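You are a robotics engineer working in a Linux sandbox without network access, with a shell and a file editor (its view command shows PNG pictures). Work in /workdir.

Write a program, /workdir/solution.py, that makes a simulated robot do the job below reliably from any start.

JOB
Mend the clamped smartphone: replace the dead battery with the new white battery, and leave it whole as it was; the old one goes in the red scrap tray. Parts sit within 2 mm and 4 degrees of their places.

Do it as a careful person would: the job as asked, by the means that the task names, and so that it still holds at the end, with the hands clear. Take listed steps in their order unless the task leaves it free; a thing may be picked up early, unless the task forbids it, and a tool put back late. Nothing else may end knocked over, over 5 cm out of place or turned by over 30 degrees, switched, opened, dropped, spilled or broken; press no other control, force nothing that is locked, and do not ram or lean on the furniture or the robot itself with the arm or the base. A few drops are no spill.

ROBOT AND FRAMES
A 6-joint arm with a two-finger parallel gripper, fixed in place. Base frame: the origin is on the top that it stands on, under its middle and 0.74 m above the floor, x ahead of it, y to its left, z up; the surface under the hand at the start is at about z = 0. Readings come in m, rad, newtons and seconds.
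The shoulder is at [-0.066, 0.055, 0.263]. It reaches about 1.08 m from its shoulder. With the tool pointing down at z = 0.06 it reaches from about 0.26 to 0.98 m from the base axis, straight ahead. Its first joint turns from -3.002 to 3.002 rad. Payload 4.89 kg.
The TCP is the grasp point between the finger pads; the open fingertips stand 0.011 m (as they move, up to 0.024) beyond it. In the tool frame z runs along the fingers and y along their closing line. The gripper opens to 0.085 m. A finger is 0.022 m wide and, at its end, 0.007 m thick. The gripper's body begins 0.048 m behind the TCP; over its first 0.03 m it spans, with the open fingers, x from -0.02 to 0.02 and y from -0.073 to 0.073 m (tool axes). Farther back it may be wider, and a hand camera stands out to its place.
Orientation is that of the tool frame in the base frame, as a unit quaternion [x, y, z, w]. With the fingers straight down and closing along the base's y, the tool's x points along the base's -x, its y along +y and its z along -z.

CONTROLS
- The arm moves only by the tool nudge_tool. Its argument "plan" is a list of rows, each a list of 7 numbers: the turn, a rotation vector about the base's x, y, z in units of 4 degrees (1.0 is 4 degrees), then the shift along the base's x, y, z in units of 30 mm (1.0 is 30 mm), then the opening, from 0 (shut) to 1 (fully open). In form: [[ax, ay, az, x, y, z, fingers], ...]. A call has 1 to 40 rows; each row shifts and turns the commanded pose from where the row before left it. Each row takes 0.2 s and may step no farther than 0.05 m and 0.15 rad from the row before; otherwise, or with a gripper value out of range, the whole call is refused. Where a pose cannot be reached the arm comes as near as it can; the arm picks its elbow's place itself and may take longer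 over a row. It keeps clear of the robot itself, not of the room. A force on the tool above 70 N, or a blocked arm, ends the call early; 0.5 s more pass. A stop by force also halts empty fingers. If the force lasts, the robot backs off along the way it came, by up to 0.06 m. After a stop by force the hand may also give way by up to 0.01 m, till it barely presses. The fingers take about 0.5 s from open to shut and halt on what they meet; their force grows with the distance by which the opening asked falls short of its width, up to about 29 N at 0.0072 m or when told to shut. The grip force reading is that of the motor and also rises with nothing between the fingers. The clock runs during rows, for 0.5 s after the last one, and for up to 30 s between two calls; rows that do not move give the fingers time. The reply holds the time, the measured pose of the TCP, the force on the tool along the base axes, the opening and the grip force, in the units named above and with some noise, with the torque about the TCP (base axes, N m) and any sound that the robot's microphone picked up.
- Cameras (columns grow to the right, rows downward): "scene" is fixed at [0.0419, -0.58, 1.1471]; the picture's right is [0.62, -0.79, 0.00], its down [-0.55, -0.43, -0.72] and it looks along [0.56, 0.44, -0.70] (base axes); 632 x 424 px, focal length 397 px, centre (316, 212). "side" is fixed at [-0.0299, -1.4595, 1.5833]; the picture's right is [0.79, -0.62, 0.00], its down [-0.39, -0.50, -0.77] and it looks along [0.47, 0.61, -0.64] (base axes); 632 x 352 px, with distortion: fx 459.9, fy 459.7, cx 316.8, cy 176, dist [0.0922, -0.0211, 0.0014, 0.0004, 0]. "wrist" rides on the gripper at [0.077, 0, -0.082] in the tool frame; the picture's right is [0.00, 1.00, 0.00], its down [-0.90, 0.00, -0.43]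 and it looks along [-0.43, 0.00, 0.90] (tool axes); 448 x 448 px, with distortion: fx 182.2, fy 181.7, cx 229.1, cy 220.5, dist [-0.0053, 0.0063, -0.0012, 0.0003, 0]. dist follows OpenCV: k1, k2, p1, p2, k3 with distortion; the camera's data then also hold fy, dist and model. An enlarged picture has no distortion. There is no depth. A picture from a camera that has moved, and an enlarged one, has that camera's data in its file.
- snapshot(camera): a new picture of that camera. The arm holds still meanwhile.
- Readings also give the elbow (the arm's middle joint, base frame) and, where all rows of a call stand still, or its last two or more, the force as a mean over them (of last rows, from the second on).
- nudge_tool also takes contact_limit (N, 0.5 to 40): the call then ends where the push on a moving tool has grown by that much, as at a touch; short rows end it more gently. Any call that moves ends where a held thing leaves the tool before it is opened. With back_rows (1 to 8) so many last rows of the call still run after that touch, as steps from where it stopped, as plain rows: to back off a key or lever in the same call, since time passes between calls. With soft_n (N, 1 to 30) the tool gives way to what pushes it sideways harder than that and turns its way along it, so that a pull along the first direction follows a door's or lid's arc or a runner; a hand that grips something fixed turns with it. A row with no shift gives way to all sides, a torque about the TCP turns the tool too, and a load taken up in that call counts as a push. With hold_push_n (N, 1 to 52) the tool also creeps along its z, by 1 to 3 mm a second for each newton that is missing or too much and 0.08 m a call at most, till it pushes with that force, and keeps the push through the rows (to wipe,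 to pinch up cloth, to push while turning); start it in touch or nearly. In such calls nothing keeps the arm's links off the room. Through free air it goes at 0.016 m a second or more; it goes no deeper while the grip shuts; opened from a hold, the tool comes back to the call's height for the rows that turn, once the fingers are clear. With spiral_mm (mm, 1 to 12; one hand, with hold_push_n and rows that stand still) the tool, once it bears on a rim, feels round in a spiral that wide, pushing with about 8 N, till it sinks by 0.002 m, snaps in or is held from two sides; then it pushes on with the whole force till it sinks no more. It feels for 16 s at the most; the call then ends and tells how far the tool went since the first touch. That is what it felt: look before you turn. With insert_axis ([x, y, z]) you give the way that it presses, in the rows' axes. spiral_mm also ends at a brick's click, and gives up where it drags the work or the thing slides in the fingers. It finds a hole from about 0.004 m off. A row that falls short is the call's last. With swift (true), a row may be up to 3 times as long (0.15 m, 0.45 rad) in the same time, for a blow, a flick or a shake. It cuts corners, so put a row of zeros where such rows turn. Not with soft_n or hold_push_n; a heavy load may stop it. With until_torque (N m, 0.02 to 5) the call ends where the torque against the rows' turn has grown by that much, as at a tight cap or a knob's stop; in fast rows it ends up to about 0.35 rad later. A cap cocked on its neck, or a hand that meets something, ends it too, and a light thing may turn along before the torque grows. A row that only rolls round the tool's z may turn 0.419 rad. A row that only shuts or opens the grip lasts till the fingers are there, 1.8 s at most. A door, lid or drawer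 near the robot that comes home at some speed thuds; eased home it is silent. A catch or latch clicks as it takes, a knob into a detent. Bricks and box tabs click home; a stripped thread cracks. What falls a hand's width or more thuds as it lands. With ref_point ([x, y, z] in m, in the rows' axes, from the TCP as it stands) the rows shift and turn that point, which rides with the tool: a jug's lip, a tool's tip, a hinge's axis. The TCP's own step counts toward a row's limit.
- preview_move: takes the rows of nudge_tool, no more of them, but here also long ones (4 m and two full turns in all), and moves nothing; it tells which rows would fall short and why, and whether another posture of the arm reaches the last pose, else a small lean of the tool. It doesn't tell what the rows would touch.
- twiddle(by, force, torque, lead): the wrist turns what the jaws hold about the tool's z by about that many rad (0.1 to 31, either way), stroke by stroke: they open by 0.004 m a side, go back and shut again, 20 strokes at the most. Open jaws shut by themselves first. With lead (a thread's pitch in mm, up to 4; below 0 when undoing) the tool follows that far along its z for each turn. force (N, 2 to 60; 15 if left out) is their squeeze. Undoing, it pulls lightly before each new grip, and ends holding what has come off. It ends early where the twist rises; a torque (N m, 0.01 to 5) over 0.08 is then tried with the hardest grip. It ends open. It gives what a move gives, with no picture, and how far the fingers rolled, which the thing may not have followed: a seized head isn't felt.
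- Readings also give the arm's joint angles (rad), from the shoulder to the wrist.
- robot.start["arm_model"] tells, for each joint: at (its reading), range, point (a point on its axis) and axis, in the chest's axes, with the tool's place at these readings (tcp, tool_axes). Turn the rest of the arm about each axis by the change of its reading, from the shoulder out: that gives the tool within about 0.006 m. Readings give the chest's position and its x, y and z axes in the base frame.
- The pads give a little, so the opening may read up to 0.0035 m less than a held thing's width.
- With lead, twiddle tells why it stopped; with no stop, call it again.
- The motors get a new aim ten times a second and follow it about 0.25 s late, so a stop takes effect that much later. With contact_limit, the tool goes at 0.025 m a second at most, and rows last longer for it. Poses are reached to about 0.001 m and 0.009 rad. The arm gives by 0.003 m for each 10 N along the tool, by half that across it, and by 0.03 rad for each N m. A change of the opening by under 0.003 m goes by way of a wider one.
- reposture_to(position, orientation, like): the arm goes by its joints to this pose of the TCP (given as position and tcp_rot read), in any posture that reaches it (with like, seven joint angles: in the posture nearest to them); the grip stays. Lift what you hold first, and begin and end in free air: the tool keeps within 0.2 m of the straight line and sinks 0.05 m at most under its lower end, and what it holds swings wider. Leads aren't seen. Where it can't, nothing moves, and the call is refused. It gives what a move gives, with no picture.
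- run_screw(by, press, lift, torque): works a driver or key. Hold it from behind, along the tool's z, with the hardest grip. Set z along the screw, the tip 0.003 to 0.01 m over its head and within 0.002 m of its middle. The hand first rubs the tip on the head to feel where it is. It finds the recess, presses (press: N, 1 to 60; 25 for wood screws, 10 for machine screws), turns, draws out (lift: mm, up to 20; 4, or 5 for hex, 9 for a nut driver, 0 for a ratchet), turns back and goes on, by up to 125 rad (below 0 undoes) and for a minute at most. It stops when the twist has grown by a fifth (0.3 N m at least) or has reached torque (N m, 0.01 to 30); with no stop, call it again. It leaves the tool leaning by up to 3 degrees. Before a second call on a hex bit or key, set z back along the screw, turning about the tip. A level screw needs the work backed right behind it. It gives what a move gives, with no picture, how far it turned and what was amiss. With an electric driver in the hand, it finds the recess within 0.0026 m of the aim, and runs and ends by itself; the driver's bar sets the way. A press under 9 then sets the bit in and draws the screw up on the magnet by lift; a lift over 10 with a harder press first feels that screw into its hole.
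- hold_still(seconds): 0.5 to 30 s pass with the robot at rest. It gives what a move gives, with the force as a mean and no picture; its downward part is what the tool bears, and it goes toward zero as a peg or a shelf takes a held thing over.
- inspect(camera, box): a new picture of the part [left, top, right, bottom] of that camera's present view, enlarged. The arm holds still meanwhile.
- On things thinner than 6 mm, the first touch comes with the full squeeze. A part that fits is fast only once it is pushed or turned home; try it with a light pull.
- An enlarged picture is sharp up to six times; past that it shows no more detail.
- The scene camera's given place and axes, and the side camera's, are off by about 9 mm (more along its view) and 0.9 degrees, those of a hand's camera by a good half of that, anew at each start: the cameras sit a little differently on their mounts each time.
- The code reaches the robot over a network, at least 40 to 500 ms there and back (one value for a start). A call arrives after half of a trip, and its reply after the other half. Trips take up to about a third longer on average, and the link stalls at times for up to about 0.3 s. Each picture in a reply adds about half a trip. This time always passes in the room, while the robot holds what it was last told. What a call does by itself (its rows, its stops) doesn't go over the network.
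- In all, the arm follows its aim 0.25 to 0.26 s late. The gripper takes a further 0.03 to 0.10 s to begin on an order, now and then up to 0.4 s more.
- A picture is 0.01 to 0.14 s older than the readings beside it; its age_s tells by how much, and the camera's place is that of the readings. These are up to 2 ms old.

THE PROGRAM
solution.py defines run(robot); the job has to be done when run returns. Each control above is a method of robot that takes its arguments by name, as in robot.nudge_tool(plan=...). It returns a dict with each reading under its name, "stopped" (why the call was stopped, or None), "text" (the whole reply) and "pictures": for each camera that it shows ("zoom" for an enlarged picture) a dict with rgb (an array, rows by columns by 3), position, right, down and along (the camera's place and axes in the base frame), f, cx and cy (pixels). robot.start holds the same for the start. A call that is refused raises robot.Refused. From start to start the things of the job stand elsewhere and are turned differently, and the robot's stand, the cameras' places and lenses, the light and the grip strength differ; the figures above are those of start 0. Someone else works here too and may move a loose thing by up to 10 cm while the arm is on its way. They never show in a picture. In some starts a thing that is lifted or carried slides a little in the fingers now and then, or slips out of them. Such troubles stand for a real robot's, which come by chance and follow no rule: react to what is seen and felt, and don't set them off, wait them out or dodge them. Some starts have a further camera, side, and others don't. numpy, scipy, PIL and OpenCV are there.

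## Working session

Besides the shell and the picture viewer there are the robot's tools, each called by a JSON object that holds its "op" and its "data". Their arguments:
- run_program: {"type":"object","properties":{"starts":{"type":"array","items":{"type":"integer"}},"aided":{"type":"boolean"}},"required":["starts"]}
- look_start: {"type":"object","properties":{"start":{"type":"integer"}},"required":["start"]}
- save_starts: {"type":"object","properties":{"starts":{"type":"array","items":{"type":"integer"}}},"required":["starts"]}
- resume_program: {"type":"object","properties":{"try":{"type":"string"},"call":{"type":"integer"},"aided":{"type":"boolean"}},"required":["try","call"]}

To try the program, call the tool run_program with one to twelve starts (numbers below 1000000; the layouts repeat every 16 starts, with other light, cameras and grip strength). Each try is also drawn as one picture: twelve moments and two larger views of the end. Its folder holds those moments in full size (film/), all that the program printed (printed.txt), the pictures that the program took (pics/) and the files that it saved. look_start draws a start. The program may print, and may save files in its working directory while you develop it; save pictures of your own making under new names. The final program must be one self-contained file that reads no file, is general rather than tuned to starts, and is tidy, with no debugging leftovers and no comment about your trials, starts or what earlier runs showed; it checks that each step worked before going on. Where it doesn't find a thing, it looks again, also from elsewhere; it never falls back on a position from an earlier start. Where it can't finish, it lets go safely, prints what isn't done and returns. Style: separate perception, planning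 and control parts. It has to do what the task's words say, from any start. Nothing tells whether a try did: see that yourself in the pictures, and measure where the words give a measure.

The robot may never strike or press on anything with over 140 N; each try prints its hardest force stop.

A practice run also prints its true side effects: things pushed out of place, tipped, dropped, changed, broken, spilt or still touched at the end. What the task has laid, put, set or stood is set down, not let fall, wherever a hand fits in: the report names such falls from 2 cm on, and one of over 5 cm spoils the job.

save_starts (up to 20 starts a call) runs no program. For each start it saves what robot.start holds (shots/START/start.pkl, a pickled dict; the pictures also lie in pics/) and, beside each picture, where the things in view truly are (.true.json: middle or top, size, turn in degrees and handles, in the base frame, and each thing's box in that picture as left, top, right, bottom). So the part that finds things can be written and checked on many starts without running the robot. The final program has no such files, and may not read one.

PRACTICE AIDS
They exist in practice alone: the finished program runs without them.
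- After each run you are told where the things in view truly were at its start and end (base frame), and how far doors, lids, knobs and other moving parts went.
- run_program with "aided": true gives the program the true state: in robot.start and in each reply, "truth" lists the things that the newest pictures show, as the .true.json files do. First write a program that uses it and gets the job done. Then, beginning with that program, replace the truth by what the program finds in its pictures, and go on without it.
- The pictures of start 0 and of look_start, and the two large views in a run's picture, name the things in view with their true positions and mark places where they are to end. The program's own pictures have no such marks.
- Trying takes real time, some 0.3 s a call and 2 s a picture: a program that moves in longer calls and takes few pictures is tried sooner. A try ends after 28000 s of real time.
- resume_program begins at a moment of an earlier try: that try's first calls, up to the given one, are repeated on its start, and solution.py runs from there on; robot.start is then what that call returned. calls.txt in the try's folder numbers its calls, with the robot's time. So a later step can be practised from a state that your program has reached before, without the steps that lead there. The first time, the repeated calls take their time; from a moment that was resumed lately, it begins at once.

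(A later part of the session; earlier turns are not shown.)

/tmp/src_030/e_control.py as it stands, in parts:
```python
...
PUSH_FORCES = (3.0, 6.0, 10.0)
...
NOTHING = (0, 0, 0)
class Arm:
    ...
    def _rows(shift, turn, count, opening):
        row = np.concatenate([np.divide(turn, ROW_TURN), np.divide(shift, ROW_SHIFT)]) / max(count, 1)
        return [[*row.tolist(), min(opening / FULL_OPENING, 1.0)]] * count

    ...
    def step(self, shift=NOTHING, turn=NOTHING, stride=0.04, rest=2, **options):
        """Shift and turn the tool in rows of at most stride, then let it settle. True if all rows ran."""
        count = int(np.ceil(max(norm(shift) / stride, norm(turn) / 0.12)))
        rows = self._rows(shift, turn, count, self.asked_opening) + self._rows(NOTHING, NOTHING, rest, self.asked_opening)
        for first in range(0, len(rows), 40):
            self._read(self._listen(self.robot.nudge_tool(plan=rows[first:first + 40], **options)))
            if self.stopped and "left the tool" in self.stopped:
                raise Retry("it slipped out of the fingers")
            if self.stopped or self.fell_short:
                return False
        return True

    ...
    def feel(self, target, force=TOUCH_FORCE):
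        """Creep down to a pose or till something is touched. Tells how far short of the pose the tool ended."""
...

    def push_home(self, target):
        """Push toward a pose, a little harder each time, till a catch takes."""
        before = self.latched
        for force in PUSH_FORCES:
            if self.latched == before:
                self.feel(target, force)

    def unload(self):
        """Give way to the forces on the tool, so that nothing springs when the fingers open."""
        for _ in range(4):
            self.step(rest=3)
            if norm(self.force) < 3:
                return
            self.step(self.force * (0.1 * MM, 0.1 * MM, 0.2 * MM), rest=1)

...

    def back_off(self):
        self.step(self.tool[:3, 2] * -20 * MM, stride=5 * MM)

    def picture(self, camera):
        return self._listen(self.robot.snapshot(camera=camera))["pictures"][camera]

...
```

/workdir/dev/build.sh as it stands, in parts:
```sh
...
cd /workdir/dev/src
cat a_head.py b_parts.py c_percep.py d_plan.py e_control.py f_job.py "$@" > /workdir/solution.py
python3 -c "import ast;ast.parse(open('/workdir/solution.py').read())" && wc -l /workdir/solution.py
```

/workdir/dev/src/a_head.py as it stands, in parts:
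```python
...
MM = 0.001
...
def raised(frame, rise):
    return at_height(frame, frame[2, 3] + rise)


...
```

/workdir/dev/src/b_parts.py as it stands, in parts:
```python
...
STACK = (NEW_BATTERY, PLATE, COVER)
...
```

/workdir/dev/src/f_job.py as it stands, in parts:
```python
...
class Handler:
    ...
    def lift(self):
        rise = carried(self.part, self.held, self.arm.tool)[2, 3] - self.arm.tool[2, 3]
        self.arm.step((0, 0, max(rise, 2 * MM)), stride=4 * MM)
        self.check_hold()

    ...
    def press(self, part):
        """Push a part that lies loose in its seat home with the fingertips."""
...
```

```bash
cd /workdir/dev/src; cat f_job.py z_debug.py
```

```text
# ---------------------------------------------------------------------------------------------------------------
# Skills: finding and handling the parts
# ---------------------------------------------------------------------------------------------------------------

LIKELY, SURE, CLEAN = 0.55, 0.72, 0.85
RESTING_HEIGHTS = (4 * MM, 17 * MM, 30 * MM, 40 * MM)


class Finder:
    """Takes the hand camera about to find the phone and the parts, and remembers where each was last."""

    def __init__(self, arm):
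        self.arm, self.camera = arm, HandCamera(arm)
        self.bench = None
        self.places = {}

    def spot_phone(self):
        """The phone's rough pose if any camera shows it clearly from where the arm is now."""
        for name in self.arm.robot.start["pictures"]:
            whole = View(self.arm.picture(name))
            for spot in green_spots(whole)[:5]:
                view = View(self.arm.enlarged(name, whole, whole.project(square(spot, 0.13))))
                found = search(view, COVER.drawing, [pose(spot)], 0.06, LEVEL)
                if found.quality > SURE and abs(found.pose[2, 3] - PHONE_TOP) < 0.05:
                    return flat_pose(view.point_at(view.project(found.pose[:3, 3]), PHONE_TOP), yaw_of(found.pose))
        return None

    def find_phone(self):
        phone = self.spot_phone()
        for lookout in lookouts(self.arm.tool):
            if phone is None and self.arm.reaches(lookout):
                self.arm.go(lookout, contact_limit=GUARD_FORCE)
                phone = self.spot_phone()
        if phone is None:
            raise Unfinished("the phone was not found")
        return phone

    def settle_in(self):
        """Go to the phone, and measure its pose and the hand camera's."""
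        self.bench = Bench(self.find_phone())
        if not all(map(self.arm.cross, self.bench.way_in(self.arm.tool))):
            raise Retry("there is no way to it")
        view = self.camera.view(corners(COVER, self.bench.phone, 0.09))
        found = search(view, COVER.drawing, [self.bench.phone], 0.1, LEVEL)
        if found.quality < LIKELY:
            raise Retry("the hand camera does not show the phone")
        self.bench = Bench(at_height(found.pose, PHONE_TOP))
        sightings = []
        for target in self.bench.calibration_poses():
            expected = sightings[-1].pose if sightings else self.bench.phone
            if self.arm.cross(target) and (sighting := self.sight(COVER, expected)):
                sightings.append(sighting)
        if len(sightings) < 5:
            raise Retry("the hand camera shows the phone too poorly")
        mount, phone, misfit = calibrate(sightings, self.camera.mount)
        if misfit > 0.3:
            raise Retry("the views of the phone do not agree")
        self.camera.mount, self.bench = mount, Bench(phone)
        self.places = {part: self.bench.seat(part) for part in (COVER, PLATE, DEAD_BATTERY)}

    def sight(self, part, frame):
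        """A sighting of a part near a pose, or None. Glare may hide edges, so less will do right at that pose."""
        view = self.camera.view(corners(part, frame, 12 * MM))
        sighting = fit(view, part.drawing, frame, part.freedom)
        if sighting.quality < CLEAN:
            planes = [frame] if part is TRAY else [raised(frame, rise) for rise in (-8 * MM, 0, 8 * MM)]
            others = (fit(view, part.drawing, frame, part.freedom, reaches=(1.2, 0.8, 0.6)),
                      search(view, part.drawing, planes, 20 * MM, part.freedom))
            sighting = max(sighting, *others, key=lambda candidate: candidate.quality)
        distance, angle = gap(sighting.pose, frame)
        if sighting.quality < (LIKELY if distance < 4 * MM and angle < 4 * DEG else SURE):
            return None
        self.places[part] = sighting.pose
        return sighting

    def look_from(self, viewpoint):
        """Go to a viewpoint or, if that is too near the robot, to one farther out."""
        return any(self.arm.travel(outward(viewpoint, push)) for push in (0, 0.03, 0.06, 0.12))

    def look_closely(self, part, frame):
        self.look_from(self.bench.vantage(frame[:3, 3], TRAVEL_HEIGHT + max(part.size[1] - 0.12, 0)))
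        return self.sight(part, frame)

    def searches(self, part):
        """Where to look for a part: the tool's pose, the planes to search, and how far."""
        heights = (TRAY.size[2],) if part is TRAY else RESTING_HEIGHTS
        if part in self.places:
            last = self.places[part][:3, 3]
            yield self.bench.vantage(last, 0.15), level_planes(last, heights), 0.14
            if part is not TRAY:
                yield self.bench.vantage(last, 0.12), leaning_planes(last), 0.07
        for x, y in ((0.10, -0.06), (0.25, 0.0), (0.0, 0.0), (0.2, -0.15), (0.38, 0.0)):
            yield self.bench.overview(x, y), level_planes(apply(self.bench.frame, (x + 0.05, y, 0)), heights), 0.25

    def locate(self, part):
        """A part's pose as a close look shows it now."""
        if part in self.places and self.look_closely(part, self.places[part]):
            return self.places[part]
        for vantage, planes, radius in self.searches(part):
            self.look_from(vantage)
            view = self.camera.view(square(planes[0][:3, 3], radius))
            found = search(view, part.drawing, planes, radius, part.freedom)
            if found.quality > LIKELY and self.look_closely(part, found.pose):
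                return self.places[part]
        raise Unfinished(f"the {part.name} was not found")

    def free_spots(self, part):
        """Up to three places on the bench where the hand can lay a part down."""
        for x, y in ((0.10, -0.06), (0.28, 0.06), (0.42, 0.0)):
            self.look_from(self.bench.overview(x, y))
            spots = (spot for spot in self.bench.parking_spots(part, self.camera.view())
                     if self.arm.reaches(outward(gripping(part.grips[0], spot, 0), -20 * MM)))
            if chosen := list(islice(spots, 3)):
                return chosen
        return []


class Handler:
    """Picks a part up and brings it somewhere. held is the part's pose in the tool's frame."""

    def __init__(self, arm, finder):
        self.arm, self.finder = arm, finder
        self.part, self.grip, self.held, self.spots = None, None, None, []
        self.misses = 0

    def least_lean(self, poses_at):
        """The least lean of the hand with which it has room to spare at all the poses that poses_at(lean) gives."""
        for lean in LEANS:
            tight = [outward(raised(target, -3 * MM), -4 * MM) for target in poses_at(lean)]
            if all(self.arm.reaches(outward(at_height(target, TRAVEL_HEIGHT), 0.04), target) for target in tight):
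                return lean
        return LEANS[-1]

    def pick(self, part):
        """Grip a part and lift it, having first found room to lay it down."""
        arm, bench = self.arm, self.finder.bench
        expected = self.finder.places[part]
        self.grip = grip = bench.choose_grip(part, expected, self.misses)
        arm.asked_opening = grip.width + (10 * MM if part.size == BATTERY_SIZE else 14 * MM)
        self.spots = [*self.finder.free_spots(part), expected]
        frames = [expected, bench.seat(part)] if part in STACK and grip.turn == 0 else [expected]
        lean = self.least_lean(lambda lean: [gripping(grip, frame, lean) for frame in frames])
        stand_off = pose((0, 0, -(22 * MM if part is COVER else 14 * MM)))
        above = gripping(grip, expected, lean) @ stand_off
        self.misses += 1
        if not arm.travel(above):
            raise Retry("it lies out of reach")
        arm.go(above, stride=5 * MM, rest=3, contact_limit=GUARD_FORCE)
        sighting = self.finder.sight(part, expected)
        if sighting is None or gap(sighting.pose, expected)[0] > 10 * MM:
            raise Retry("it is no longer where it was")
        target = gripping(grip, sighting.pose, lean)
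        arm.align(target @ stand_off, 0.6 * MM)
        if arm.feel(target) > 1.2 * MM:
            raise Retry("the fingers met something on the way down")
        arm.set_fingers(grip.width - SQUEEZE)
        if abs(arm.opening - grip.width + MM) > 3 * MM:
            raise Retry("the fingers did not close on it")
        self.part, self.held = part, inv(arm.tool) @ sighting.pose
        self.lift()
        self.misses = 0
        if part in STACK:
            arm.latched = min(arm.latched, STACK.index(part))

    def has_grip(self):
        return self.part is not None and self.arm.opening > self.grip.width - SQUEEZE / 2

    def check_hold(self):
        """Measure how the part lies in the fingers, and tell its pose."""
        sighting = self.finder.sight(self.part, self.arm.tool @ self.held)
        if not self.has_grip():
            raise Retry("it slipped out of the fingers")
        if sighting is None:
            raise Retry("it cannot be seen in the fingers")
        self.held = inv(sighting.matches.view.tool) @ sighting.pose
        return sighting.pose

    def tool_for(self, frame):
        return frame @ inv(self.held)

    def lift(self):
        rise = carried(self.part, self.held, self.arm.tool)[2, 3] - self.arm.tool[2, 3]
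        self.arm.step((0, 0, max(rise, 2 * MM)), stride=4 * MM)
        self.check_hold()

    def carry(self, frame):
        """Bring the part over a pose, low over the bench. False if there is no way."""
        arrived = self.arm.cross(carried(self.part, self.held, self.tool_for(frame)), stride=0.02)
        self.check_hold()
        return arrived

    def set_down(self, frame):
        """Lower the part to a pose and let go. False, with the part lifted again, if it lands too high."""
        self.arm.go(self.tool_for(raised(frame, 28 * MM)), stride=0.01, rest=0)
        if self.arm.feel(self.tool_for(raised(frame, -4 * MM))) > 9 * MM:
            self.lift()
            return False
        self.let_go()
        return True

    def let_go(self):
        self.arm.unload()
        self.release()

    def release(self):
        """Open the fingers where they are and draw them back."""
        if self.part:
            self.finder.places[self.part] = self.arm.tool @ self.held
            opening, self.part = self.grip.width + 9 * MM, None
        else:
            opening = max(self.arm.asked_opening, min(self.arm.opening + 5 * MM, FULL_OPENING))
        self.arm.set_fingers(opening)
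        self.arm.back_off()

    def park(self):
        for spot in self.spots:
            spot = spot @ flat_pose((0, 0, 0), -self.finder.bench.excess_turn(spot, self.grip.turn))
            if self.carry(spot) and self.set_down(spot):
                return
        raise Unfinished(f"the {self.part.name} could not be laid down")

    def scrap(self):
        finder = self.finder
        if not self.carry(finder.bench.in_tray(finder.places[TRAY])):
            raise Retry("the tray is out of reach")
        if finder.sight(TRAY, finder.places[TRAY]) is None:
            raise Retry("the tray is no longer where it was")
        if not self.set_down(finder.bench.in_tray(finder.places[TRAY])):
            raise Retry("it did not reach the tray's floor")

    def seat(self):
        """Lower the part into its seat, steering by the hand camera, and push it home."""
        arm, part, bench = self.arm, self.part, self.finder.bench
        if not self.carry(bench.seat(part)):
            raise Retry("its seat is out of reach")
        for shift in SEAT_SHIFTS:
            if not held_well(part, self.held):
                raise Retry("it lies badly in the fingers")
            aim = bench.seat(part) @ pose(shift)
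            arm.align(self.tool_for(raised(aim, part.lead_in)), MM)
            self.check_hold()
            arm.align(self.tool_for(raised(aim, part.lead_in)), 0.35 * MM)
            arm.feel(self.tool_for(raised(aim, -3 * MM)))
            frame = self.check_hold()
            if bench.lies_in_seat(part, frame, 1.2 * MM, 4.4 * MM if part is NEW_BATTERY else 2 * MM):
                self.let_go()
                if arm.latched == STACK.index(part):
                    self.press(part)
                return
            arm.step((0, 0, aim[2, 3] + part.lead_in - frame[2, 3]), stride=3 * MM)
            self.check_hold()
        raise Retry("it does not go into its seat")

    def press(self, part):
        """Push a part that lies loose in its seat home with the fingertips."""
        arm, bench = self.arm, self.finder.bench
        sighting = self.finder.sight(part, bench.seat(part))
        if sighting is None or not bench.lies_in_seat(part, sighting.pose, 2 * MM, 4 * MM):
            raise Retry("it did not sink into its seat")
        arm.asked_opening = 4 * MM
        touch_at = partial(fingertips_at, bench.seat(part), part.push_point, arm.asked_opening)
        touch = touch_at(self.least_lean(lambda lean: [touch_at(lean)]))
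        arm.go(raised(touch, 14 * MM), stride=5 * MM, rest=3)
        arm.push_home(raised(touch, -5 * MM))
        arm.back_off()

    def recover(self):
        """After a failed attempt: lay down what the fingers still hold, or else draw them back."""
        if self.has_grip():
            self.arm.move(carried(self.part, self.held, self.arm.tool), stride=4 * MM)
            self.park()
        else:
            self.release()

    def withdraw(self):
        """Lower what the fingers still hold till it rests, let go, and take the hand clear."""
        with suppress(Retry):
            if self.has_grip():
                self.arm.feel(self.tool_for(at_height(self.arm.tool @ self.held, 0)))
        with suppress(Retry):
            if self.part:
                self.release()
            if self.finder.places:
                self.finder.look_from(self.finder.bench.overview())


# ---------------------------------------------------------------------------------------------------------------
# The job
# ---------------------------------------------------------------------------------------------------------------

ATTEMPTS = 24


@dataclass
class Step:
    text: str
    part: Part
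    deliver: callable
    is_done: callable
    attempts: int = 0


class Repair:
    """Works through the steps. Each attempt begins with a look, so a step ends only when it is seen to be done."""

    def __init__(self, robot):
        self.arm = Arm(robot)
        self.finder = Finder(self.arm)
        self.handler = Handler(self.arm, self.finder)
        self.steps = [self.take_off(COVER), self.take_off(PLATE), self.throw_out("put"),
                      *map(self.put_in, STACK), self.throw_out("leave")]

    def take_off(self, part):
        return Step(f"take off the {part.name}", part, self.handler.park, self.is_parked)

    def throw_out(self, verb):
        return Step(f"{verb} the dead battery in the scrap tray", DEAD_BATTERY, self.handler.scrap, self.is_scrapped)

    def put_in(self, part):
        return Step(f"fit the {part.name}", part, self.handler.seat, self.is_seated)

    def is_parked(self, part):
        frame = self.finder.locate(part)
        return self.finder.bench.is_off_phone(part, frame) and corners(part, frame)[:, 2].max() < part.size[2] + 4 * MM

    def is_scrapped(self, part):
        tray, frame = self.finder.locate(TRAY), self.finder.locate(part)
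        inside = abs(apply(inv(tray), corners(part, frame))[:, :2]) < np.array(TRAY.size[:2]) / 2
        return inside.all() and corners(part, frame)[:, 2].max() < 14 * MM

    def is_seated(self, part):
        frame = self.finder.locate(part)
        return self.arm.latched > STACK.index(part) and self.finder.bench.lies_in_seat(part, frame, 1.5 * MM, 2 * MM)

    def prepare(self):
        for _ in range(3):
            try:
                return self.finder.settle_in()
            except Retry as trouble:
                print(f"Finding the phone: {trouble}.")
        raise Unfinished("the phone could not be measured")

    def attempt(self, step):
        self.arm.asked_opening = FULL_OPENING
        if step.is_done(step.part):
            print(f"Done: {self.steps.pop(0).text}.")
        elif step.deliver == self.handler.seat and self.arm.latched < STACK.index(step.part):
            print(f"A part under the {step.part.name} has come loose.")
            self.steps[:0] = [self.take_off(step.part), self.put_in(STACK[STACK.index(step.part) - 1])]
        else:
            self.handler.pick(step.part)
            if self.handler.grip.turn == 0:
                step.deliver()
            else:
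                self.handler.park()

    def work(self):
        self.prepare()
        troubled = False
        while self.steps:
            step = self.steps[0]
            step.attempts += 1
            if step.attempts > ATTEMPTS:
                raise Unfinished(f"no attempt to {step.text} worked")
            try:
                if troubled:
                    self.handler.recover()
                    troubled = False
                self.attempt(step)
            except Retry as trouble:
                print(f"Trouble with the {step.part.name}: {trouble}.")
                troubled = True


def run(robot):
    repair = Repair(robot)
    try:
        repair.work()
    except (Unfinished, robot.Refused) as trouble:
        print(f"Stopped: {trouble}. Not done: {'; '.join(step.text for step in repair.steps)}.")
    with suppress(robot.Refused):
        repair.handler.withdraw()


# ======== DEBUG
import pickle as _pk, time as _time
np.set_printoptions(precision=2, suppress=True, linewidth=200)
_log = {'n': 0, 'R': None, 'reply': None}
import builtins as _b
def print(*a):
    with open('log.txt', 'a') as f: _b.print(*a, file=f)
    if str(a[0]).startswith(('Stopped', 'Finding', 'A part')): _b.print(*a)
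def _d(T):
    R = _log['R']
    if R is not None and R.bench is not None: T = inv(R.bench.frame) @ T
    return f'{T[:3,3]*1000} yaw {yaw_of(T)/DEG:.2f} tilt {T[:2,2]/DEG}'
def _truth(key):
    for t in (_log['reply'] or {}).get('truth', []):
        if key in t['name'] and 'centre' in t: return f"TRUE {t['centre']} {t['yaw']} tilt {t.get('tilt')}"
    return ''
_KEY = {COVER: 'back cover', PLATE: 'plate', NEW_BATTERY: 'white', DEAD_BATTERY: 'dead', TRAY: 'tray'}
def _wrap(cls, name, after=None, before=None):
    f = getattr(cls, name) if cls else globals()[name]
    def g(*a, **k):
        if before: before(*a, **k)
        r = f(*a, **k)
        if after: after(r, *a, **k)
        return r
    setattr(cls, name, g) if cls else globals().__setitem__(name, g)
def _rd(r, arm, reply):
    _log['reply'] = reply
    h = re.findall(r'heard: (.*)', reply['text'])
    if h or reply['stopped'] or arm.fell_short or _log.get('verbose'):
        print(f"      [{reply['time_s']}] {_d(arm.tool @ inv(HAND_ON_PART))} F {arm.force} T {reply['ft_torque']} o {arm.opening} {h or ''} {(reply['stopped'] or '')[:60]} {'SHORT' if arm.fell_short else ''}")
_wrap(Arm, '_read', _rd)
_wrap(Finder, '__init__', lambda r, s, robot: _log.update(R=s))
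def _save(view, tag):
    _log['v'] = _log.get('v', 0) + 1
    _pk.dump(dict(rgb=view.rgb.astype(np.uint8), f=view.focal, cx=view.centre[0], cy=view.centre[1], camera=view.camera, tool=view.tool, opening=view.opening, tag=tag), open(f"v{_log['v']:03d}.pkl", 'wb'))
    return _log['v']
def _name(d): return next(p.name for p in _KEY if p.drawing is d)
_wrap(None, 'search', lambda r, view, d, planes, radius, *a: print(f"    search v{_save(view, (_name(d), r.pose, planes, radius))} {_name(d)} n{len(planes)} r{radius}: q {r.quality:.2f} {_d(r.pose)}"))
_wrap(Finder, 'sight', lambda r, s, part, frame: print(f"    sight {part.name}: " + (f"v{_save(r.matches.view, (part.name, r.pose))} q {r.quality:.2f} {_d(r.pose)} {_truth(_KEY[part])}" if r else 'NONE')))
_wrap(None, 'calibrate', lambda r, sightings, mount: print('  calib', len(sightings), 'mount', (inv(mount) @ r[0])[:3, 3] * 1000, rotvec_of(inv(mount) @ r[0]) / DEG, 'phone', r[1][:3, 3] * 1000, round(yaw_of(r[1]) / DEG, 2), 'misfit', round(r[2], 3), _truth('back cover')))
_wrap(Finder, 'free_spots', lambda r, f, part: print('    spots', [np.round(f.bench.local(s[:3, 3])[:2] * 1000) for s in r]))
_wrap(Handler, 'least_lean', lambda r, *a: r and print('    lean', r / DEG))
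_wrap(Arm, 'reaches', lambda r, s, *w: r or print('    unreachable', [_d(x @ inv(HAND_ON_PART))[:40] for x in w]))
_wrap(Handler, 'check_hold', lambda r, s: print('    held', (inv(s.held)[:3, 3] - np.array(s.grip.point) - [0, 0, fingertip_reach(s.grip.width)]) * 1000, rotvec_of(inv(s.held) @ inv(HAND_ON_PART)) / DEG, 'ff', _log['reply']['finger_force']))
for _c, _n in ((Handler, 'pick'), (Handler, 'park'), (Handler, 'scrap'), (Handler, 'seat'), (Handler, 'press'), (Handler, 'recover'), (Handler, 'withdraw'), (Finder, 'locate')):
    _wrap(_c, _n, before=lambda s, *a, _n=_n: print(f"  {_n} {a[0].name if a else ''} t={_log['reply']['time_s']} call={_log['n']} cpu={_time.process_time():.0f}"))
_wrap(Arm, 'feel', lambda r, s, t, *a: print(f"    feel short {r * 1000:.1f} lateral {apply(inv(t), s.tool[:3, 3])[:2] * 1000} F {s.force}"))
_wrap(Arm, 'set_fingers', lambda r, s, o: print(f"    fingers {o * 1000:.0f} -> {s.opening * 1000:.1f} ff {_log['reply']['finger_force']} F {s.force} z {s.tool[2, 3] * 1000:.1f}"))
def _ls(r, arm, reply):
    _log['n'] += 1
    if 'position' not in reply and 'heard' in reply['text']: print('PICTURE REPLY', list(reply), reply['text'])
_wrap(Arm, '_listen', _ls)
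_wrap(Arm, 'reaches', lambda *a: _log.update(n=_log['n'] + 1))

_wrap(Bench, 'choose_grip', lambda g, b, part, frame, misses: print('    grip', np.array(g.point) * 1000, round(g.turn / DEG), 'misses', misses))
```

```bash
cd /workdir/dev/src; python3 - <<'E'
import re
p='e_control.py'; s=open(p).read()
old=s[s.index('    def push_home(self, target):'):s.index('    def unload(self):')]
new='''    def push_home(self, target, wanted):
        """Push toward a pose, a little harder each time, till so many parts are fast."""
        for force in PUSH_FORCES:
            self.feel(target, force)
            if self.latched >= wanted:
                self.latched = wanted
                return

'''
s=s.replace(old,new)
s=s.replace('''    def back_off(self):
        self.step(self.tool[:3, 2] * -20 * MM, stride=5 * MM)
''','''    def back_off(self):
        """Draw the empty fingers back."""
        with suppress(Retry):
            self.step(self.tool[:3, 2] * -20 * MM, stride=5 * MM)
''')
s=s.replace('''        rows = self._rows(shift, turn, count, self.asked_opening) + self._rows(NOTHING, NOTHING, rest, self.asked_opening)
''','''        rows = self._rows(shift, turn, count, self.asked_opening)
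        rows += self._rows(NOTHING, NOTHING, rest, self.asked_opening)
''')
open(p,'w').write(s)
p='f_job.py'; s=open(p).read()
s=s.replace('''                if arm.latched == STACK.index(part):
                    self.press(part)
''','''                if arm.latched >= STACK.index(part):
                    self.press(part)
''')
s=s.replace('''        arm.push_home(raised(touch, -5 * MM))
''','''        arm.push_home(raised(touch, -5 * MM), STACK.index(part) + 1)
''')
s=s.replace('''        self.part, self.held = part, inv(arm.tool) @ sighting.pose
        self.lift()
        self.misses = 0
        if part in STACK:
            arm.latched = min(arm.latched, STACK.index(part))
''','''        self.part, self.held = part, inv(arm.tool) @ sighting.pose
        latched = arm.latched
        self.lift()
        self.misses = 0
        if part in STACK:
            arm.latched = min(latched, STACK.index(part))
''')
s=s.replace('"""Push a part that lies loose in its seat home with the fingertips."""','"""Push a part that lies in its seat home with the fingertips."""')
open(p,'w').write(s)
E
cd /workdir/dev; cat tr.sh brief.sh; ./build.sh z_debug.py; ls /workdir; ./tr.sh 032 | head -60
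```

```text
#!/bin/bash
# tr.sh RUN : troubles of each try, compact
for f in /workdir/runs/$(printf %03d $1)_start*/; do echo "== $(basename $f) $(grep -c '^Done' $f/log.txt) done"; grep -E "^Trouble|^Stopped|^Finding|come loose|grip .* -?(90|180|270) |passed its limit" $f/log.txt | sed 's/Trouble with the //' | cut -c1-110 | uniq -c; grep -E "Traceback|Error" $f/printed.txt; done
#!/bin/bash
# brief.sh RUN : the notable lines of each try
for f in /workdir/runs/$(printf %03d $1)_start*/log.txt; do echo "== $f"; grep -E "Trouble|Stopped|Finding|come loose|NONE|lean|SHORT|press |calib|Traceback|Error|recover|withdraw|PICTURE|${2:-zzzz}" $f | cut -c1-${3:-170}; done
1265 /workdir/solution.py
dev
pics
runs
shots
solution.py
start0
== 026_start8  donegrep: /workdir/runs/026_start8//log.txt: No such file or directory
grep: /workdir/runs/026_start8//log.txt: No such file or directory
```

{"op": "run_program", "data": {"starts": [29,30,31,32,33,34,35,36,37,38,39,40]}}

```text
start 29: the program ran to its end; ended at 374 s after 322 calls; force stops 0; side effects: none; picture: runs/036_start29/film.png
truly, at the start (base frame, m): white battery middle [0.559, 0.157, 0.017], turned -22.0 degrees; camera cover plate middle [0.404, 0.228, 0.032], turned 0.0 degrees; green back cover middle [0.404, 0.18, 0.036], turned 0.0 degrees; red scrap tray top [0.705, 0.235, 0.003], turned 5.0 degrees; leaflet middle [0.491, 0.453, 0.133], turned 6.0 degrees; battery rest middle [0.557, 0.151, 0.007], turned -22.0 degrees; red scrap tray middle [0.705, 0.235, 0.012], turned 5.0 degrees
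truly, at the end (base frame, m): white battery middle [0.404, 0.175, 0.028], turned 0.0 degrees; camera cover plate middle [0.404, 0.228, 0.032], turned 1.0 degrees; green back cover middle [0.404, 0.18, 0.036], turned 0.0 degrees; dead battery middle [0.706, 0.235, 0.007], turned 4.0 degrees; red scrap tray top [0.705, 0.235, 0.003], turned 5.0 degrees; battery rest middle [0.557, 0.151, 0.007], turned -22.0 degrees; red scrap tray middle [0.705, 0.235, 0.012], turned 5.0 degrees; leaflet middle [0.491, 0.453, 0.133], turned 6.0 degrees

start 30: the program ran to its end; ended at 340 s after 339 calls; force stops 1, the hardest at 70 N; side effects: none; picture: runs/036_start30/film.png
truly, at the start (base frame, m): white battery middle [0.219, -0.409, 0.017], turned -105.0 degrees; camera cover plate middle [0.228, -0.254, 0.032], turned -90.0 degrees; green back cover middle [0.18, -0.254, 0.036], turned -90.0 degrees; red scrap tray top [0.083, -0.546, 0.003], turned -90.0 degrees; red scrap tray middle [0.083, -0.546, 0.012], turned -90.0 degrees; battery rest middle [0.213, -0.407, 0.007], turned -105.0 degrees
truly, at the end (base frame, m): white battery middle [0.175, -0.254, 0.028], turned -90.0 degrees; camera cover plate middle [0.228, -0.254, 0.032], turned -90.0 degrees; green back cover middle [0.18, -0.254, 0.036], turned -90.0 degrees; dead battery middle [0.083, -0.546, 0.007], turned -90.0 degrees; red scrap tray top [0.083, -0.546, 0.003], turned -90.0 degrees; battery rest middle [0.213, -0.408, 0.007], turned -105.0 degrees; red scrap tray middle [0.083, -0.546, 0.012], turned -90.0 degrees; leaflet middle [0.44, -0.169, 0.133], turned -88.0 degrees

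start 31: the program ran to its end; ended at 316 s after 287 calls; force stops 0; side effects: none; picture: runs/036_start31/film.png
truly, at the start (base frame, m): white battery middle [0.479, 0.334, 0.017], turned 20.0 degrees; camera cover plate middle [0.353, 0.328, 0.032], turned 0.0 degrees; green back cover middle [0.353, 0.28, 0.036], turned 0.0 degrees; red scrap tray top [0.521, 0.154, 0.003], turned 6.0 degrees; red scrap tray middle [0.521, 0.154, 0.012], turned 6.0 degrees; battery rest middle [0.481, 0.328, 0.007], turned 20.0 degrees
truly, at the end (base frame, m): white battery middle [0.353, 0.275, 0.028], turned 0.0 degrees; camera cover plate middle [0.353, 0.328, 0.032], turned 0.0 degrees; green back cover middle [0.353, 0.28, 0.036], turned 0.0 degrees; dead battery middle [0.522, 0.155, 0.007], turned 6.0 degrees; red scrap tray top [0.521, 0.154, 0.003], turned 6.0 degrees; red scrap tray middle [0.521, 0.154, 0.012], turned 6.0 degrees; battery rest middle [0.481, 0.328, 0.007], turned 20.0 degrees; leaflet middle [0.485, 0.528, 0.133], turned 2.0 degrees

start 32: the program ran to its end; ended at 440 s after 313 calls; force stops 0; side effects: none; picture: runs/036_start32/film.png
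truly, at the start (base frame, m): white battery middle [0.557, 0.326, 0.017], turned -16.0 degrees; camera cover plate middle [0.404, 0.328, 0.032], turned 0.0 degrees; green back cover middle [0.404, 0.28, 0.036], turned 0.0 degrees; red scrap tray top [0.73, 0.222, 0.003], turned -32.0 degrees; battery rest middle [0.555, 0.32, 0.007], turned -16.0 degrees; leaflet middle [0.304, 0.515, 0.133], turned 8.0 degrees; red scrap tray middle [0.73, 0.222, 0.012], turned -32.0 degrees
truly, at the end (base frame, m): white battery middle [0.404, 0.275, 0.028], turned 0.0 degrees; camera cover plate middle [0.404, 0.328, 0.032], turned 0.0 degrees; green back cover middle [0.404, 0.28, 0.036], turned 0.0 degrees; dead battery middle [0.731, 0.221, 0.007], turned -31.0 degrees; red scrap tray top [0.73, 0.222, 0.003], turned -32.0 degrees; battery rest middle [0.555, 0.32, 0.007], turned -16.0 degrees; red scrap tray middle [0.73, 0.222, 0.012], turned -32.0 degrees; leaflet middle [0.304, 0.515, 0.133], turned 8.0 degrees

start 33: the program ran to its end; ended at 340 s after 296 calls; force stops 0; side effects: none; picture: runs/036_start33/film.png
truly, at the start (base frame, m): white battery middle [0.555, 0.198, 0.017], turned 34.0 degrees; camera cover plate middle [0.404, 0.228, 0.032], turned 0.0 degrees; green back cover middle [0.404, 0.18, 0.036], turned 0.0 degrees; red scrap tray top [0.703, 0.288, 0.003], turned -2.0 degrees; leaflet middle [0.337, 0.415, 0.133], turned 10.0 degrees; battery rest middle [0.559, 0.193, 0.007], turned 34.0 degrees
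truly, at the end (base frame, m): white battery middle [0.404, 0.175, 0.028], turned 0.0 degrees; camera cover plate middle [0.404, 0.228, 0.032], turned 0.0 degrees; green back cover middle [0.404, 0.18, 0.036], turned 0.0 degrees; dead battery middle [0.704, 0.287, 0.007], turned -2.0 degrees; red scrap tray top [0.703, 0.288, 0.003], turned -2.0 degrees; battery rest middle [0.559, 0.193, 0.007], turned 34.0 degrees; red scrap tray middle [0.703, 0.288, 0.012], turned -2.0 degrees; leaflet middle [0.337, 0.415, 0.133], turned 10.0 degrees

start 34: the program ran to its end; ended at 363 s after 281 calls; force stops 0; side effects: none; picture: runs/036_start34/film.png
truly, at the start (base frame, m): white battery middle [0.525, 0.295, 0.017], turned -3.0 degrees; camera cover plate middle [0.354, 0.328, 0.032], turned 0.0 degrees; green back cover middle [0.354, 0.28, 0.036], turned 0.0 degrees; red scrap tray top [0.673, 0.334, 0.003], turned 12.0 degrees; leaflet middle [0.258, 0.53, 0.133], turned -7.0 degrees; battery rest middle [0.524, 0.289, 0.007], turned -3.0 degrees
truly, at the end (base frame, m): white battery middle [0.354, 0.275, 0.028], turned 0.0 degrees; camera cover plate middle [0.354, 0.328, 0.032], turned 0.0 degrees; green back cover middle [0.354, 0.28, 0.036], turned 0.0 degrees; dead battery middle [0.672, 0.334, 0.007], turned 12.0 degrees; red scrap tray top [0.673, 0.334, 0.003], turned 12.0 degrees; battery rest middle [0.524, 0.289, 0.007], turned -3.0 degrees; red scrap tray middle [0.673, 0.334, 0.012], turned 12.0 degrees; leaflet middle [0.258, 0.53, 0.133], turned -7.0 degrees

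start 35: the program ran to its end; ended at 326 s after 292 calls; force stops 0; side effects: none; picture: runs/036_start35/film.png
truly, at the start (base frame, m): white battery middle [0.475, 0.334, 0.017], turned -4.0 degrees; camera cover plate middle [0.353, 0.328, 0.032], turned 0.0 degrees; green back cover middle [0.353, 0.28, 0.036], turned 0.0 degrees; red scrap tray top [0.624, 0.22, 0.003], turned 2.0 degrees; red scrap tray middle [0.624, 0.22, 0.012], turned 2.0 degrees; battery rest middle [0.475, 0.328, 0.007], turned -4.0 degrees
truly, at the end (base frame, m): white battery middle [0.353, 0.275, 0.028], turned 0.0 degrees; camera cover plate middle [0.353, 0.328, 0.032], turned 0.0 degrees; green back cover middle [0.353, 0.28, 0.036], turned 0.0 degrees; dead battery middle [0.624, 0.22, 0.007], turned 2.0 degrees; red scrap tray top [0.624, 0.22, 0.003], turned 2.0 degrees; battery rest middle [0.475, 0.328, 0.007], turned -4.0 degrees; red scrap tray middle [0.624, 0.22, 0.012], turned 2.0 degrees; leaflet middle [0.427, 0.526, 0.133], turned -3.0 degrees

start 36: the program ran to its end; ended at 510 s after 326 calls; force stops 0; side effects: none; picture: runs/036_start36/film.png
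truly, at the start (base frame, m): white battery middle [0.468, 0.296, 0.017], turned 13.0 degrees; camera cover plate middle [0.304, 0.328, 0.032], turned 0.0 degrees; green back cover middle [0.304, 0.28, 0.036], turned 0.0 degrees; red scrap tray top [0.62, 0.227, 0.003], turned 15.0 degrees; leaflet middle [0.239, 0.519, 0.133], turned 11.0 degrees; battery rest middle [0.469, 0.29, 0.007], turned 13.0 degrees
truly, at the end (base frame, m): white battery middle [0.304, 0.275, 0.028], turned 0.0 degrees; camera cover plate middle [0.304, 0.328, 0.032], turned 1.0 degrees; green back cover middle [0.304, 0.28, 0.036], turned 0.0 degrees; dead battery middle [0.621, 0.229, 0.007], turned 15.0 degrees; red scrap tray top [0.62, 0.227, 0.003], turned 15.0 degrees; battery rest middle [0.469, 0.29, 0.007], turned 13.0 degrees; red scrap tray middle [0.62, 0.227, 0.012], turned 15.0 degrees; leaflet middle [0.239, 0.519, 0.133], turned 11.0 degrees

start 37: the program ran to its end; ended at 395 s after 319 calls; force stops 0; side effects: none; picture: runs/036_start37/film.png
truly, at the start (base frame, m): white battery middle [0.198, -0.42, 0.017], turned -75.0 degrees; camera cover plate middle [0.228, -0.254, 0.032], turned -90.0 degrees; green back cover middle [0.18, -0.254, 0.036], turned -90.0 degrees; red scrap tray top [0.184, -0.56, 0.003], turned -88.0 degrees; leaflet middle [0.417, -0.296, 0.133], turned -95.0 degrees; battery rest middle [0.192, -0.422, 0.007], turned -75.0 degrees; red scrap tray middle [0.184, -0.56, 0.012], turned -88.0 degrees; steel tweezers middle [0.455, -0.674, 0.002], turned -70.0 degrees
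truly, at the end (base frame, m): white battery middle [0.175, -0.254, 0.028], turned -90.0 degrees; camera cover plate middle [0.228, -0.254, 0.032], turned -90.0 degrees; green back cover middle [0.18, -0.254, 0.036], turned -90.0 degrees; dead battery middle [0.185, -0.561, 0.007], turned -89.0 degrees; red scrap tray top [0.184, -0.56, 0.003], turned -88.0 degrees; battery rest middle [0.192, -0.422, 0.007], turned -75.0 degrees; red scrap tray middle [0.184, -0.56, 0.012], turned -88.0 degrees; leaflet middle [0.417, -0.296, 0.133], turned -95.0 degrees

start 38: the program ran to its end; ended at 500 s after 349 calls; force stops 0; side effects: none; picture: runs/036_start38/film.png
truly, at the start (base frame, m): white battery middle [0.45, 0.186, 0.017], turned 0.0 degrees; camera cover plate middle [0.304, 0.228, 0.032], turned 0.0 degrees; green back cover middle [0.304, 0.18, 0.036], turned 0.0 degrees; red scrap tray top [0.632, 0.19, 0.003], turned 12.0 degrees; battery rest middle [0.45, 0.18, 0.007], turned 0.0 degrees; red scrap tray middle [0.632, 0.19, 0.012], turned 12.0 degrees; leaflet middle [0.242, 0.416, 0.133], turned 7.0 degrees
truly, at the end (base frame, m): white battery middle [0.304, 0.175, 0.028], turned 0.0 degrees; camera cover plate middle [0.304, 0.228, 0.032], turned 1.0 degrees; green back cover middle [0.304, 0.18, 0.036], turned 0.0 degrees; dead battery middle [0.632, 0.189, 0.007], turned 13.0 degrees; red scrap tray top [0.632, 0.19, 0.003], turned 12.0 degrees; battery rest middle [0.45, 0.18, 0.007], turned 0.0 degrees; red scrap tray middle [0.632, 0.19, 0.012], turned 12.0 degrees; leaflet middle [0.242, 0.416, 0.133], turned 7.0 degrees

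start 39: the program ran to its end; ended at 376 s after 289 calls; force stops 0; side effects: none; picture: runs/036_start39/film.png
truly, at the start (base frame, m): white battery middle [0.411, 0.277, 0.017], turned -14.0 degrees; camera cover plate middle [0.254, 0.328, 0.032], turned 0.0 degrees; green back cover middle [0.254, 0.28, 0.036], turned 0.0 degrees; red scrap tray top [0.56, 0.203, 0.003], turned -20.0 degrees; battery rest middle [0.41, 0.271, 0.007], turned -14.0 degrees; red scrap tray middle [0.56, 0.203, 0.012], turned -20.0 degrees; leaflet middle [0.313, 0.531, 0.133], turned -10.0 degrees
truly, at the end (base frame, m): white battery middle [0.254, 0.275, 0.028], turned 0.0 degrees; camera cover plate middle [0.254, 0.328, 0.032], turned 0.0 degrees; green back cover middle [0.254, 0.28, 0.036], turned 0.0 degrees; dead battery middle [0.561, 0.203, 0.007], turned -20.0 degrees; red scrap tray top [0.56, 0.203, 0.003], turned -20.0 degrees; battery rest middle [0.41, 0.271, 0.007], turned -14.0 degrees; red scrap tray middle [0.56, 0.203, 0.012], turned -20.0 degrees; leaflet middle [0.313, 0.531, 0.133], turned -10.0 degrees

start 40: the program ran to its end; ended at 367 s after 318 calls; force stops 0; side effects: none; picture: runs/036_start40/film.png
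truly, at the start (base frame, m): white battery middle [0.278, -0.358, 0.017], turned -64.0 degrees; camera cover plate middle [0.328, -0.204, 0.032], turned -90.0 degrees; green back cover middle [0.28, -0.204, 0.036], turned -90.0 degrees; red scrap tray top [0.239, -0.523, 0.003], turned -79.0 degrees; battery rest middle [0.272, -0.361, 0.007], turned -64.0 degrees; leaflet middle [0.486, -0.295, 0.133], turned -93.0 degrees; red scrap tray middle [0.239, -0.523, 0.012], turned -79.0 degrees
truly, at the end (base frame, m): white battery middle [0.275, -0.204, 0.028], turned -90.0 degrees; camera cover plate middle [0.328, -0.204, 0.032], turned -90.0 degrees; green back cover middle [0.28, -0.204, 0.036], turned -90.0 degrees; dead battery middle [0.239, -0.524, 0.007], turned -79.0 degrees; red scrap tray top [0.239, -0.523, 0.003], turned -79.0 degrees; battery rest middle [0.272, -0.361, 0.007], turned -64.0 degrees; leaflet middle [0.492, -0.295, 0.133], turned -91.0 degrees; red scrap tray middle [0.239, -0.523, 0.012], turned -79.0 degrees
```

```bash
cd /workdir/dev; ./tr.sh 36; grep -n -i -B12 -A14 "limit\b.*70\|force.*70\|passed its limit" /workdir/runs/036_start30/log.txt | cut -c1-220 | head -80
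```

```text
== 036_start29 7 done
      1 camera cover plate: it is no longer where it was.
== 036_start30 7 done
      1       [125.6] [ 0.23 -8.96 46.6 ] yaw 0.06 tilt [0.34 5.95] F [-0.4  -0.48 -1.25] T [0.0, 0.03, 0.0] o 0.055 [
      1 camera cover plate: it slipped out of the fingers.
== 036_start31 7 done
== 036_start32 7 done
      1 camera cover plate: it is no longer where it was.
== 036_start33 7 done
== 036_start34 7 done
== 036_start35 7 done
== 036_start36 7 done
      1 new battery: it slipped out of the fingers.
== 036_start37 7 done
== 036_start38 7 done
      1 new battery: it slipped out of the fingers.
      1     grip [-3.  0. -4.] -90 misses 0
== 036_start39 7 done
== 036_start40 7 done
      1 back cover: it is no longer where it was.
64-  locate dead battery t=110.1 call=110 cpu=7
65-    sight dead battery: v26 q 1.00 [ -0.19 -11.06  30.44] yaw 0.00 tilt [ 0.3 -0.6] 
66-  pick dead battery t=113.0 call=113 cpu=7
67-    grip [ 0.    0.16 -4.  ] 0 misses 0
68-    unreachable ['[  88.39 -150.4    20.77] yaw 0.00 tilt ']
69-    unreachable ['[ 156.32 -169.19   20.77] yaw 0.00 tilt ']
70-    spots [array([372.,  51.])]
71-    unreachable ['[ 29.75   9.09 100.  ] yaw 0.00 tilt [0.', '[ -3.51 -13.13  43.22] yaw 0.00 tilt [0.']
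72-    unreachable ['[ 29.69  10.21 100.  ] yaw 0.00 tilt [-0', '[ -3.51 -12.1   43.19] yaw 0.00 tilt [-0']
73-    lean -6.0
74-    sight dead battery: v27 q 1.00 [ -0.28 -11.13  30.11] yaw 0.03 tilt [-0.1  -0.34] 
75-    feel short 0.5 lateral [ 0.1  -0.62] F [-0.12  0.06 -0.24]
76:      [125.6] [ 0.23 -8.96 46.6 ] yaw 0.06 tilt [0.34 5.95] F [-0.4  -0.48 -1.25] T [0.0, 0.03, 0.0] o 0.055 ['pop'] stopped in row 1: the force on the tool passed its limit at  
77-    fingers 46 -> 55.0 ff 18.0 F [-0.4  -0.48 -1.25] z 46.6
78-    sight dead battery: v28 q 1.00 [ -0.61 -11.16  47.34] yaw -0.06 tilt [-0.29 -0.44] 
79-    held [0.43 2.16 0.76] [-6.33  0.61  0.05] ff 18.2
80-  scrap  t=127.5 call=130 cpu=7
81-    sight dead battery: v29 q 1.00 [ 292.9  -101.39   46.86] yaw -0.11 tilt [0.06 0.23] 
82-    held [0.5  1.9  1.18] [-6.06  0.73  0.09] ff 18.3
83-    sight scrap tray: v30 q 1.00 [292.6  -96.05  23.5 ] yaw -0.25 tilt [0. 0.] 
84-      [140.0] [ 292.93 -100.77   25.8 ] yaw -0.17 tilt [0.69 5.95] F [0.8 0.6 1. ] T [-0.03, -0.02, -0.02] o 0.055  stopped in row 30: the force on the tool changed by as much  
85-    feel short 4.7 lateral [1.28 0.22] F [0.8 0.6 1. ]
86-    fingers 65 -> 65.3 ff 0.1 F [0.34 0.21 0.05] z 26.1
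87-  locate scrap tray t=144.3 call=139 cpu=7
88-    sight scrap tray: v31 q 1.00 [292.49 -96.49  23.5 ] yaw -0.25 tilt [0. 0.] 
89-  locate dead battery t=146.8 call=143 cpu=8
90-    sight dead battery: v32 q 0.96 [ 292.15 -102.32    7.55] yaw 0.01 tilt [ 0.28 -1.08] 
```

```bash
cd /workdir/runs; ls 036_start30 | head -20; sed -n 120,130p 036_start30/calls.txt | cut -c1-400; grep -l "passed its limit" */log.txt; grep -h -A1 "feel short" 03[0-6]_start*/log.txt | grep -B1 "fingers 46" | grep "feel short" | awk '{print $3}' | sort -n | uniq -c
```

```text
calls.txt
film
film.png
log.txt
pics
printed.txt
solution.py
v001.pkl
v002.pkl
v003.pkl
v004.pkl
v005.pkl
v006.pkl
v007.pkl
v008.pkl
v009.pkl
v010.pkl
v011.pkl
v012.pkl
v013.pkl
120 115.7 s preview_move
121 115.8 s preview_move
122 115.8 s preview_move
123 115.9 s preview_move
124 118.0 s nudge_tool
125 120.8 s nudge_tool
126 120.8 s inspect
127 124.8 s nudge_tool
128 125.6 s nudge_tool
129 127.5 s nudge_tool
130 127.6 s inspect
036_start30/log.txt
      1 -0.7
      2 -0.5
      3 -0.4
      2 -0.3
      3 -0.2
      4 -0.1
      4 -0.0
      3 0.0
      6 0.1
      9 0.2
      1 0.4
      3 0.5
```

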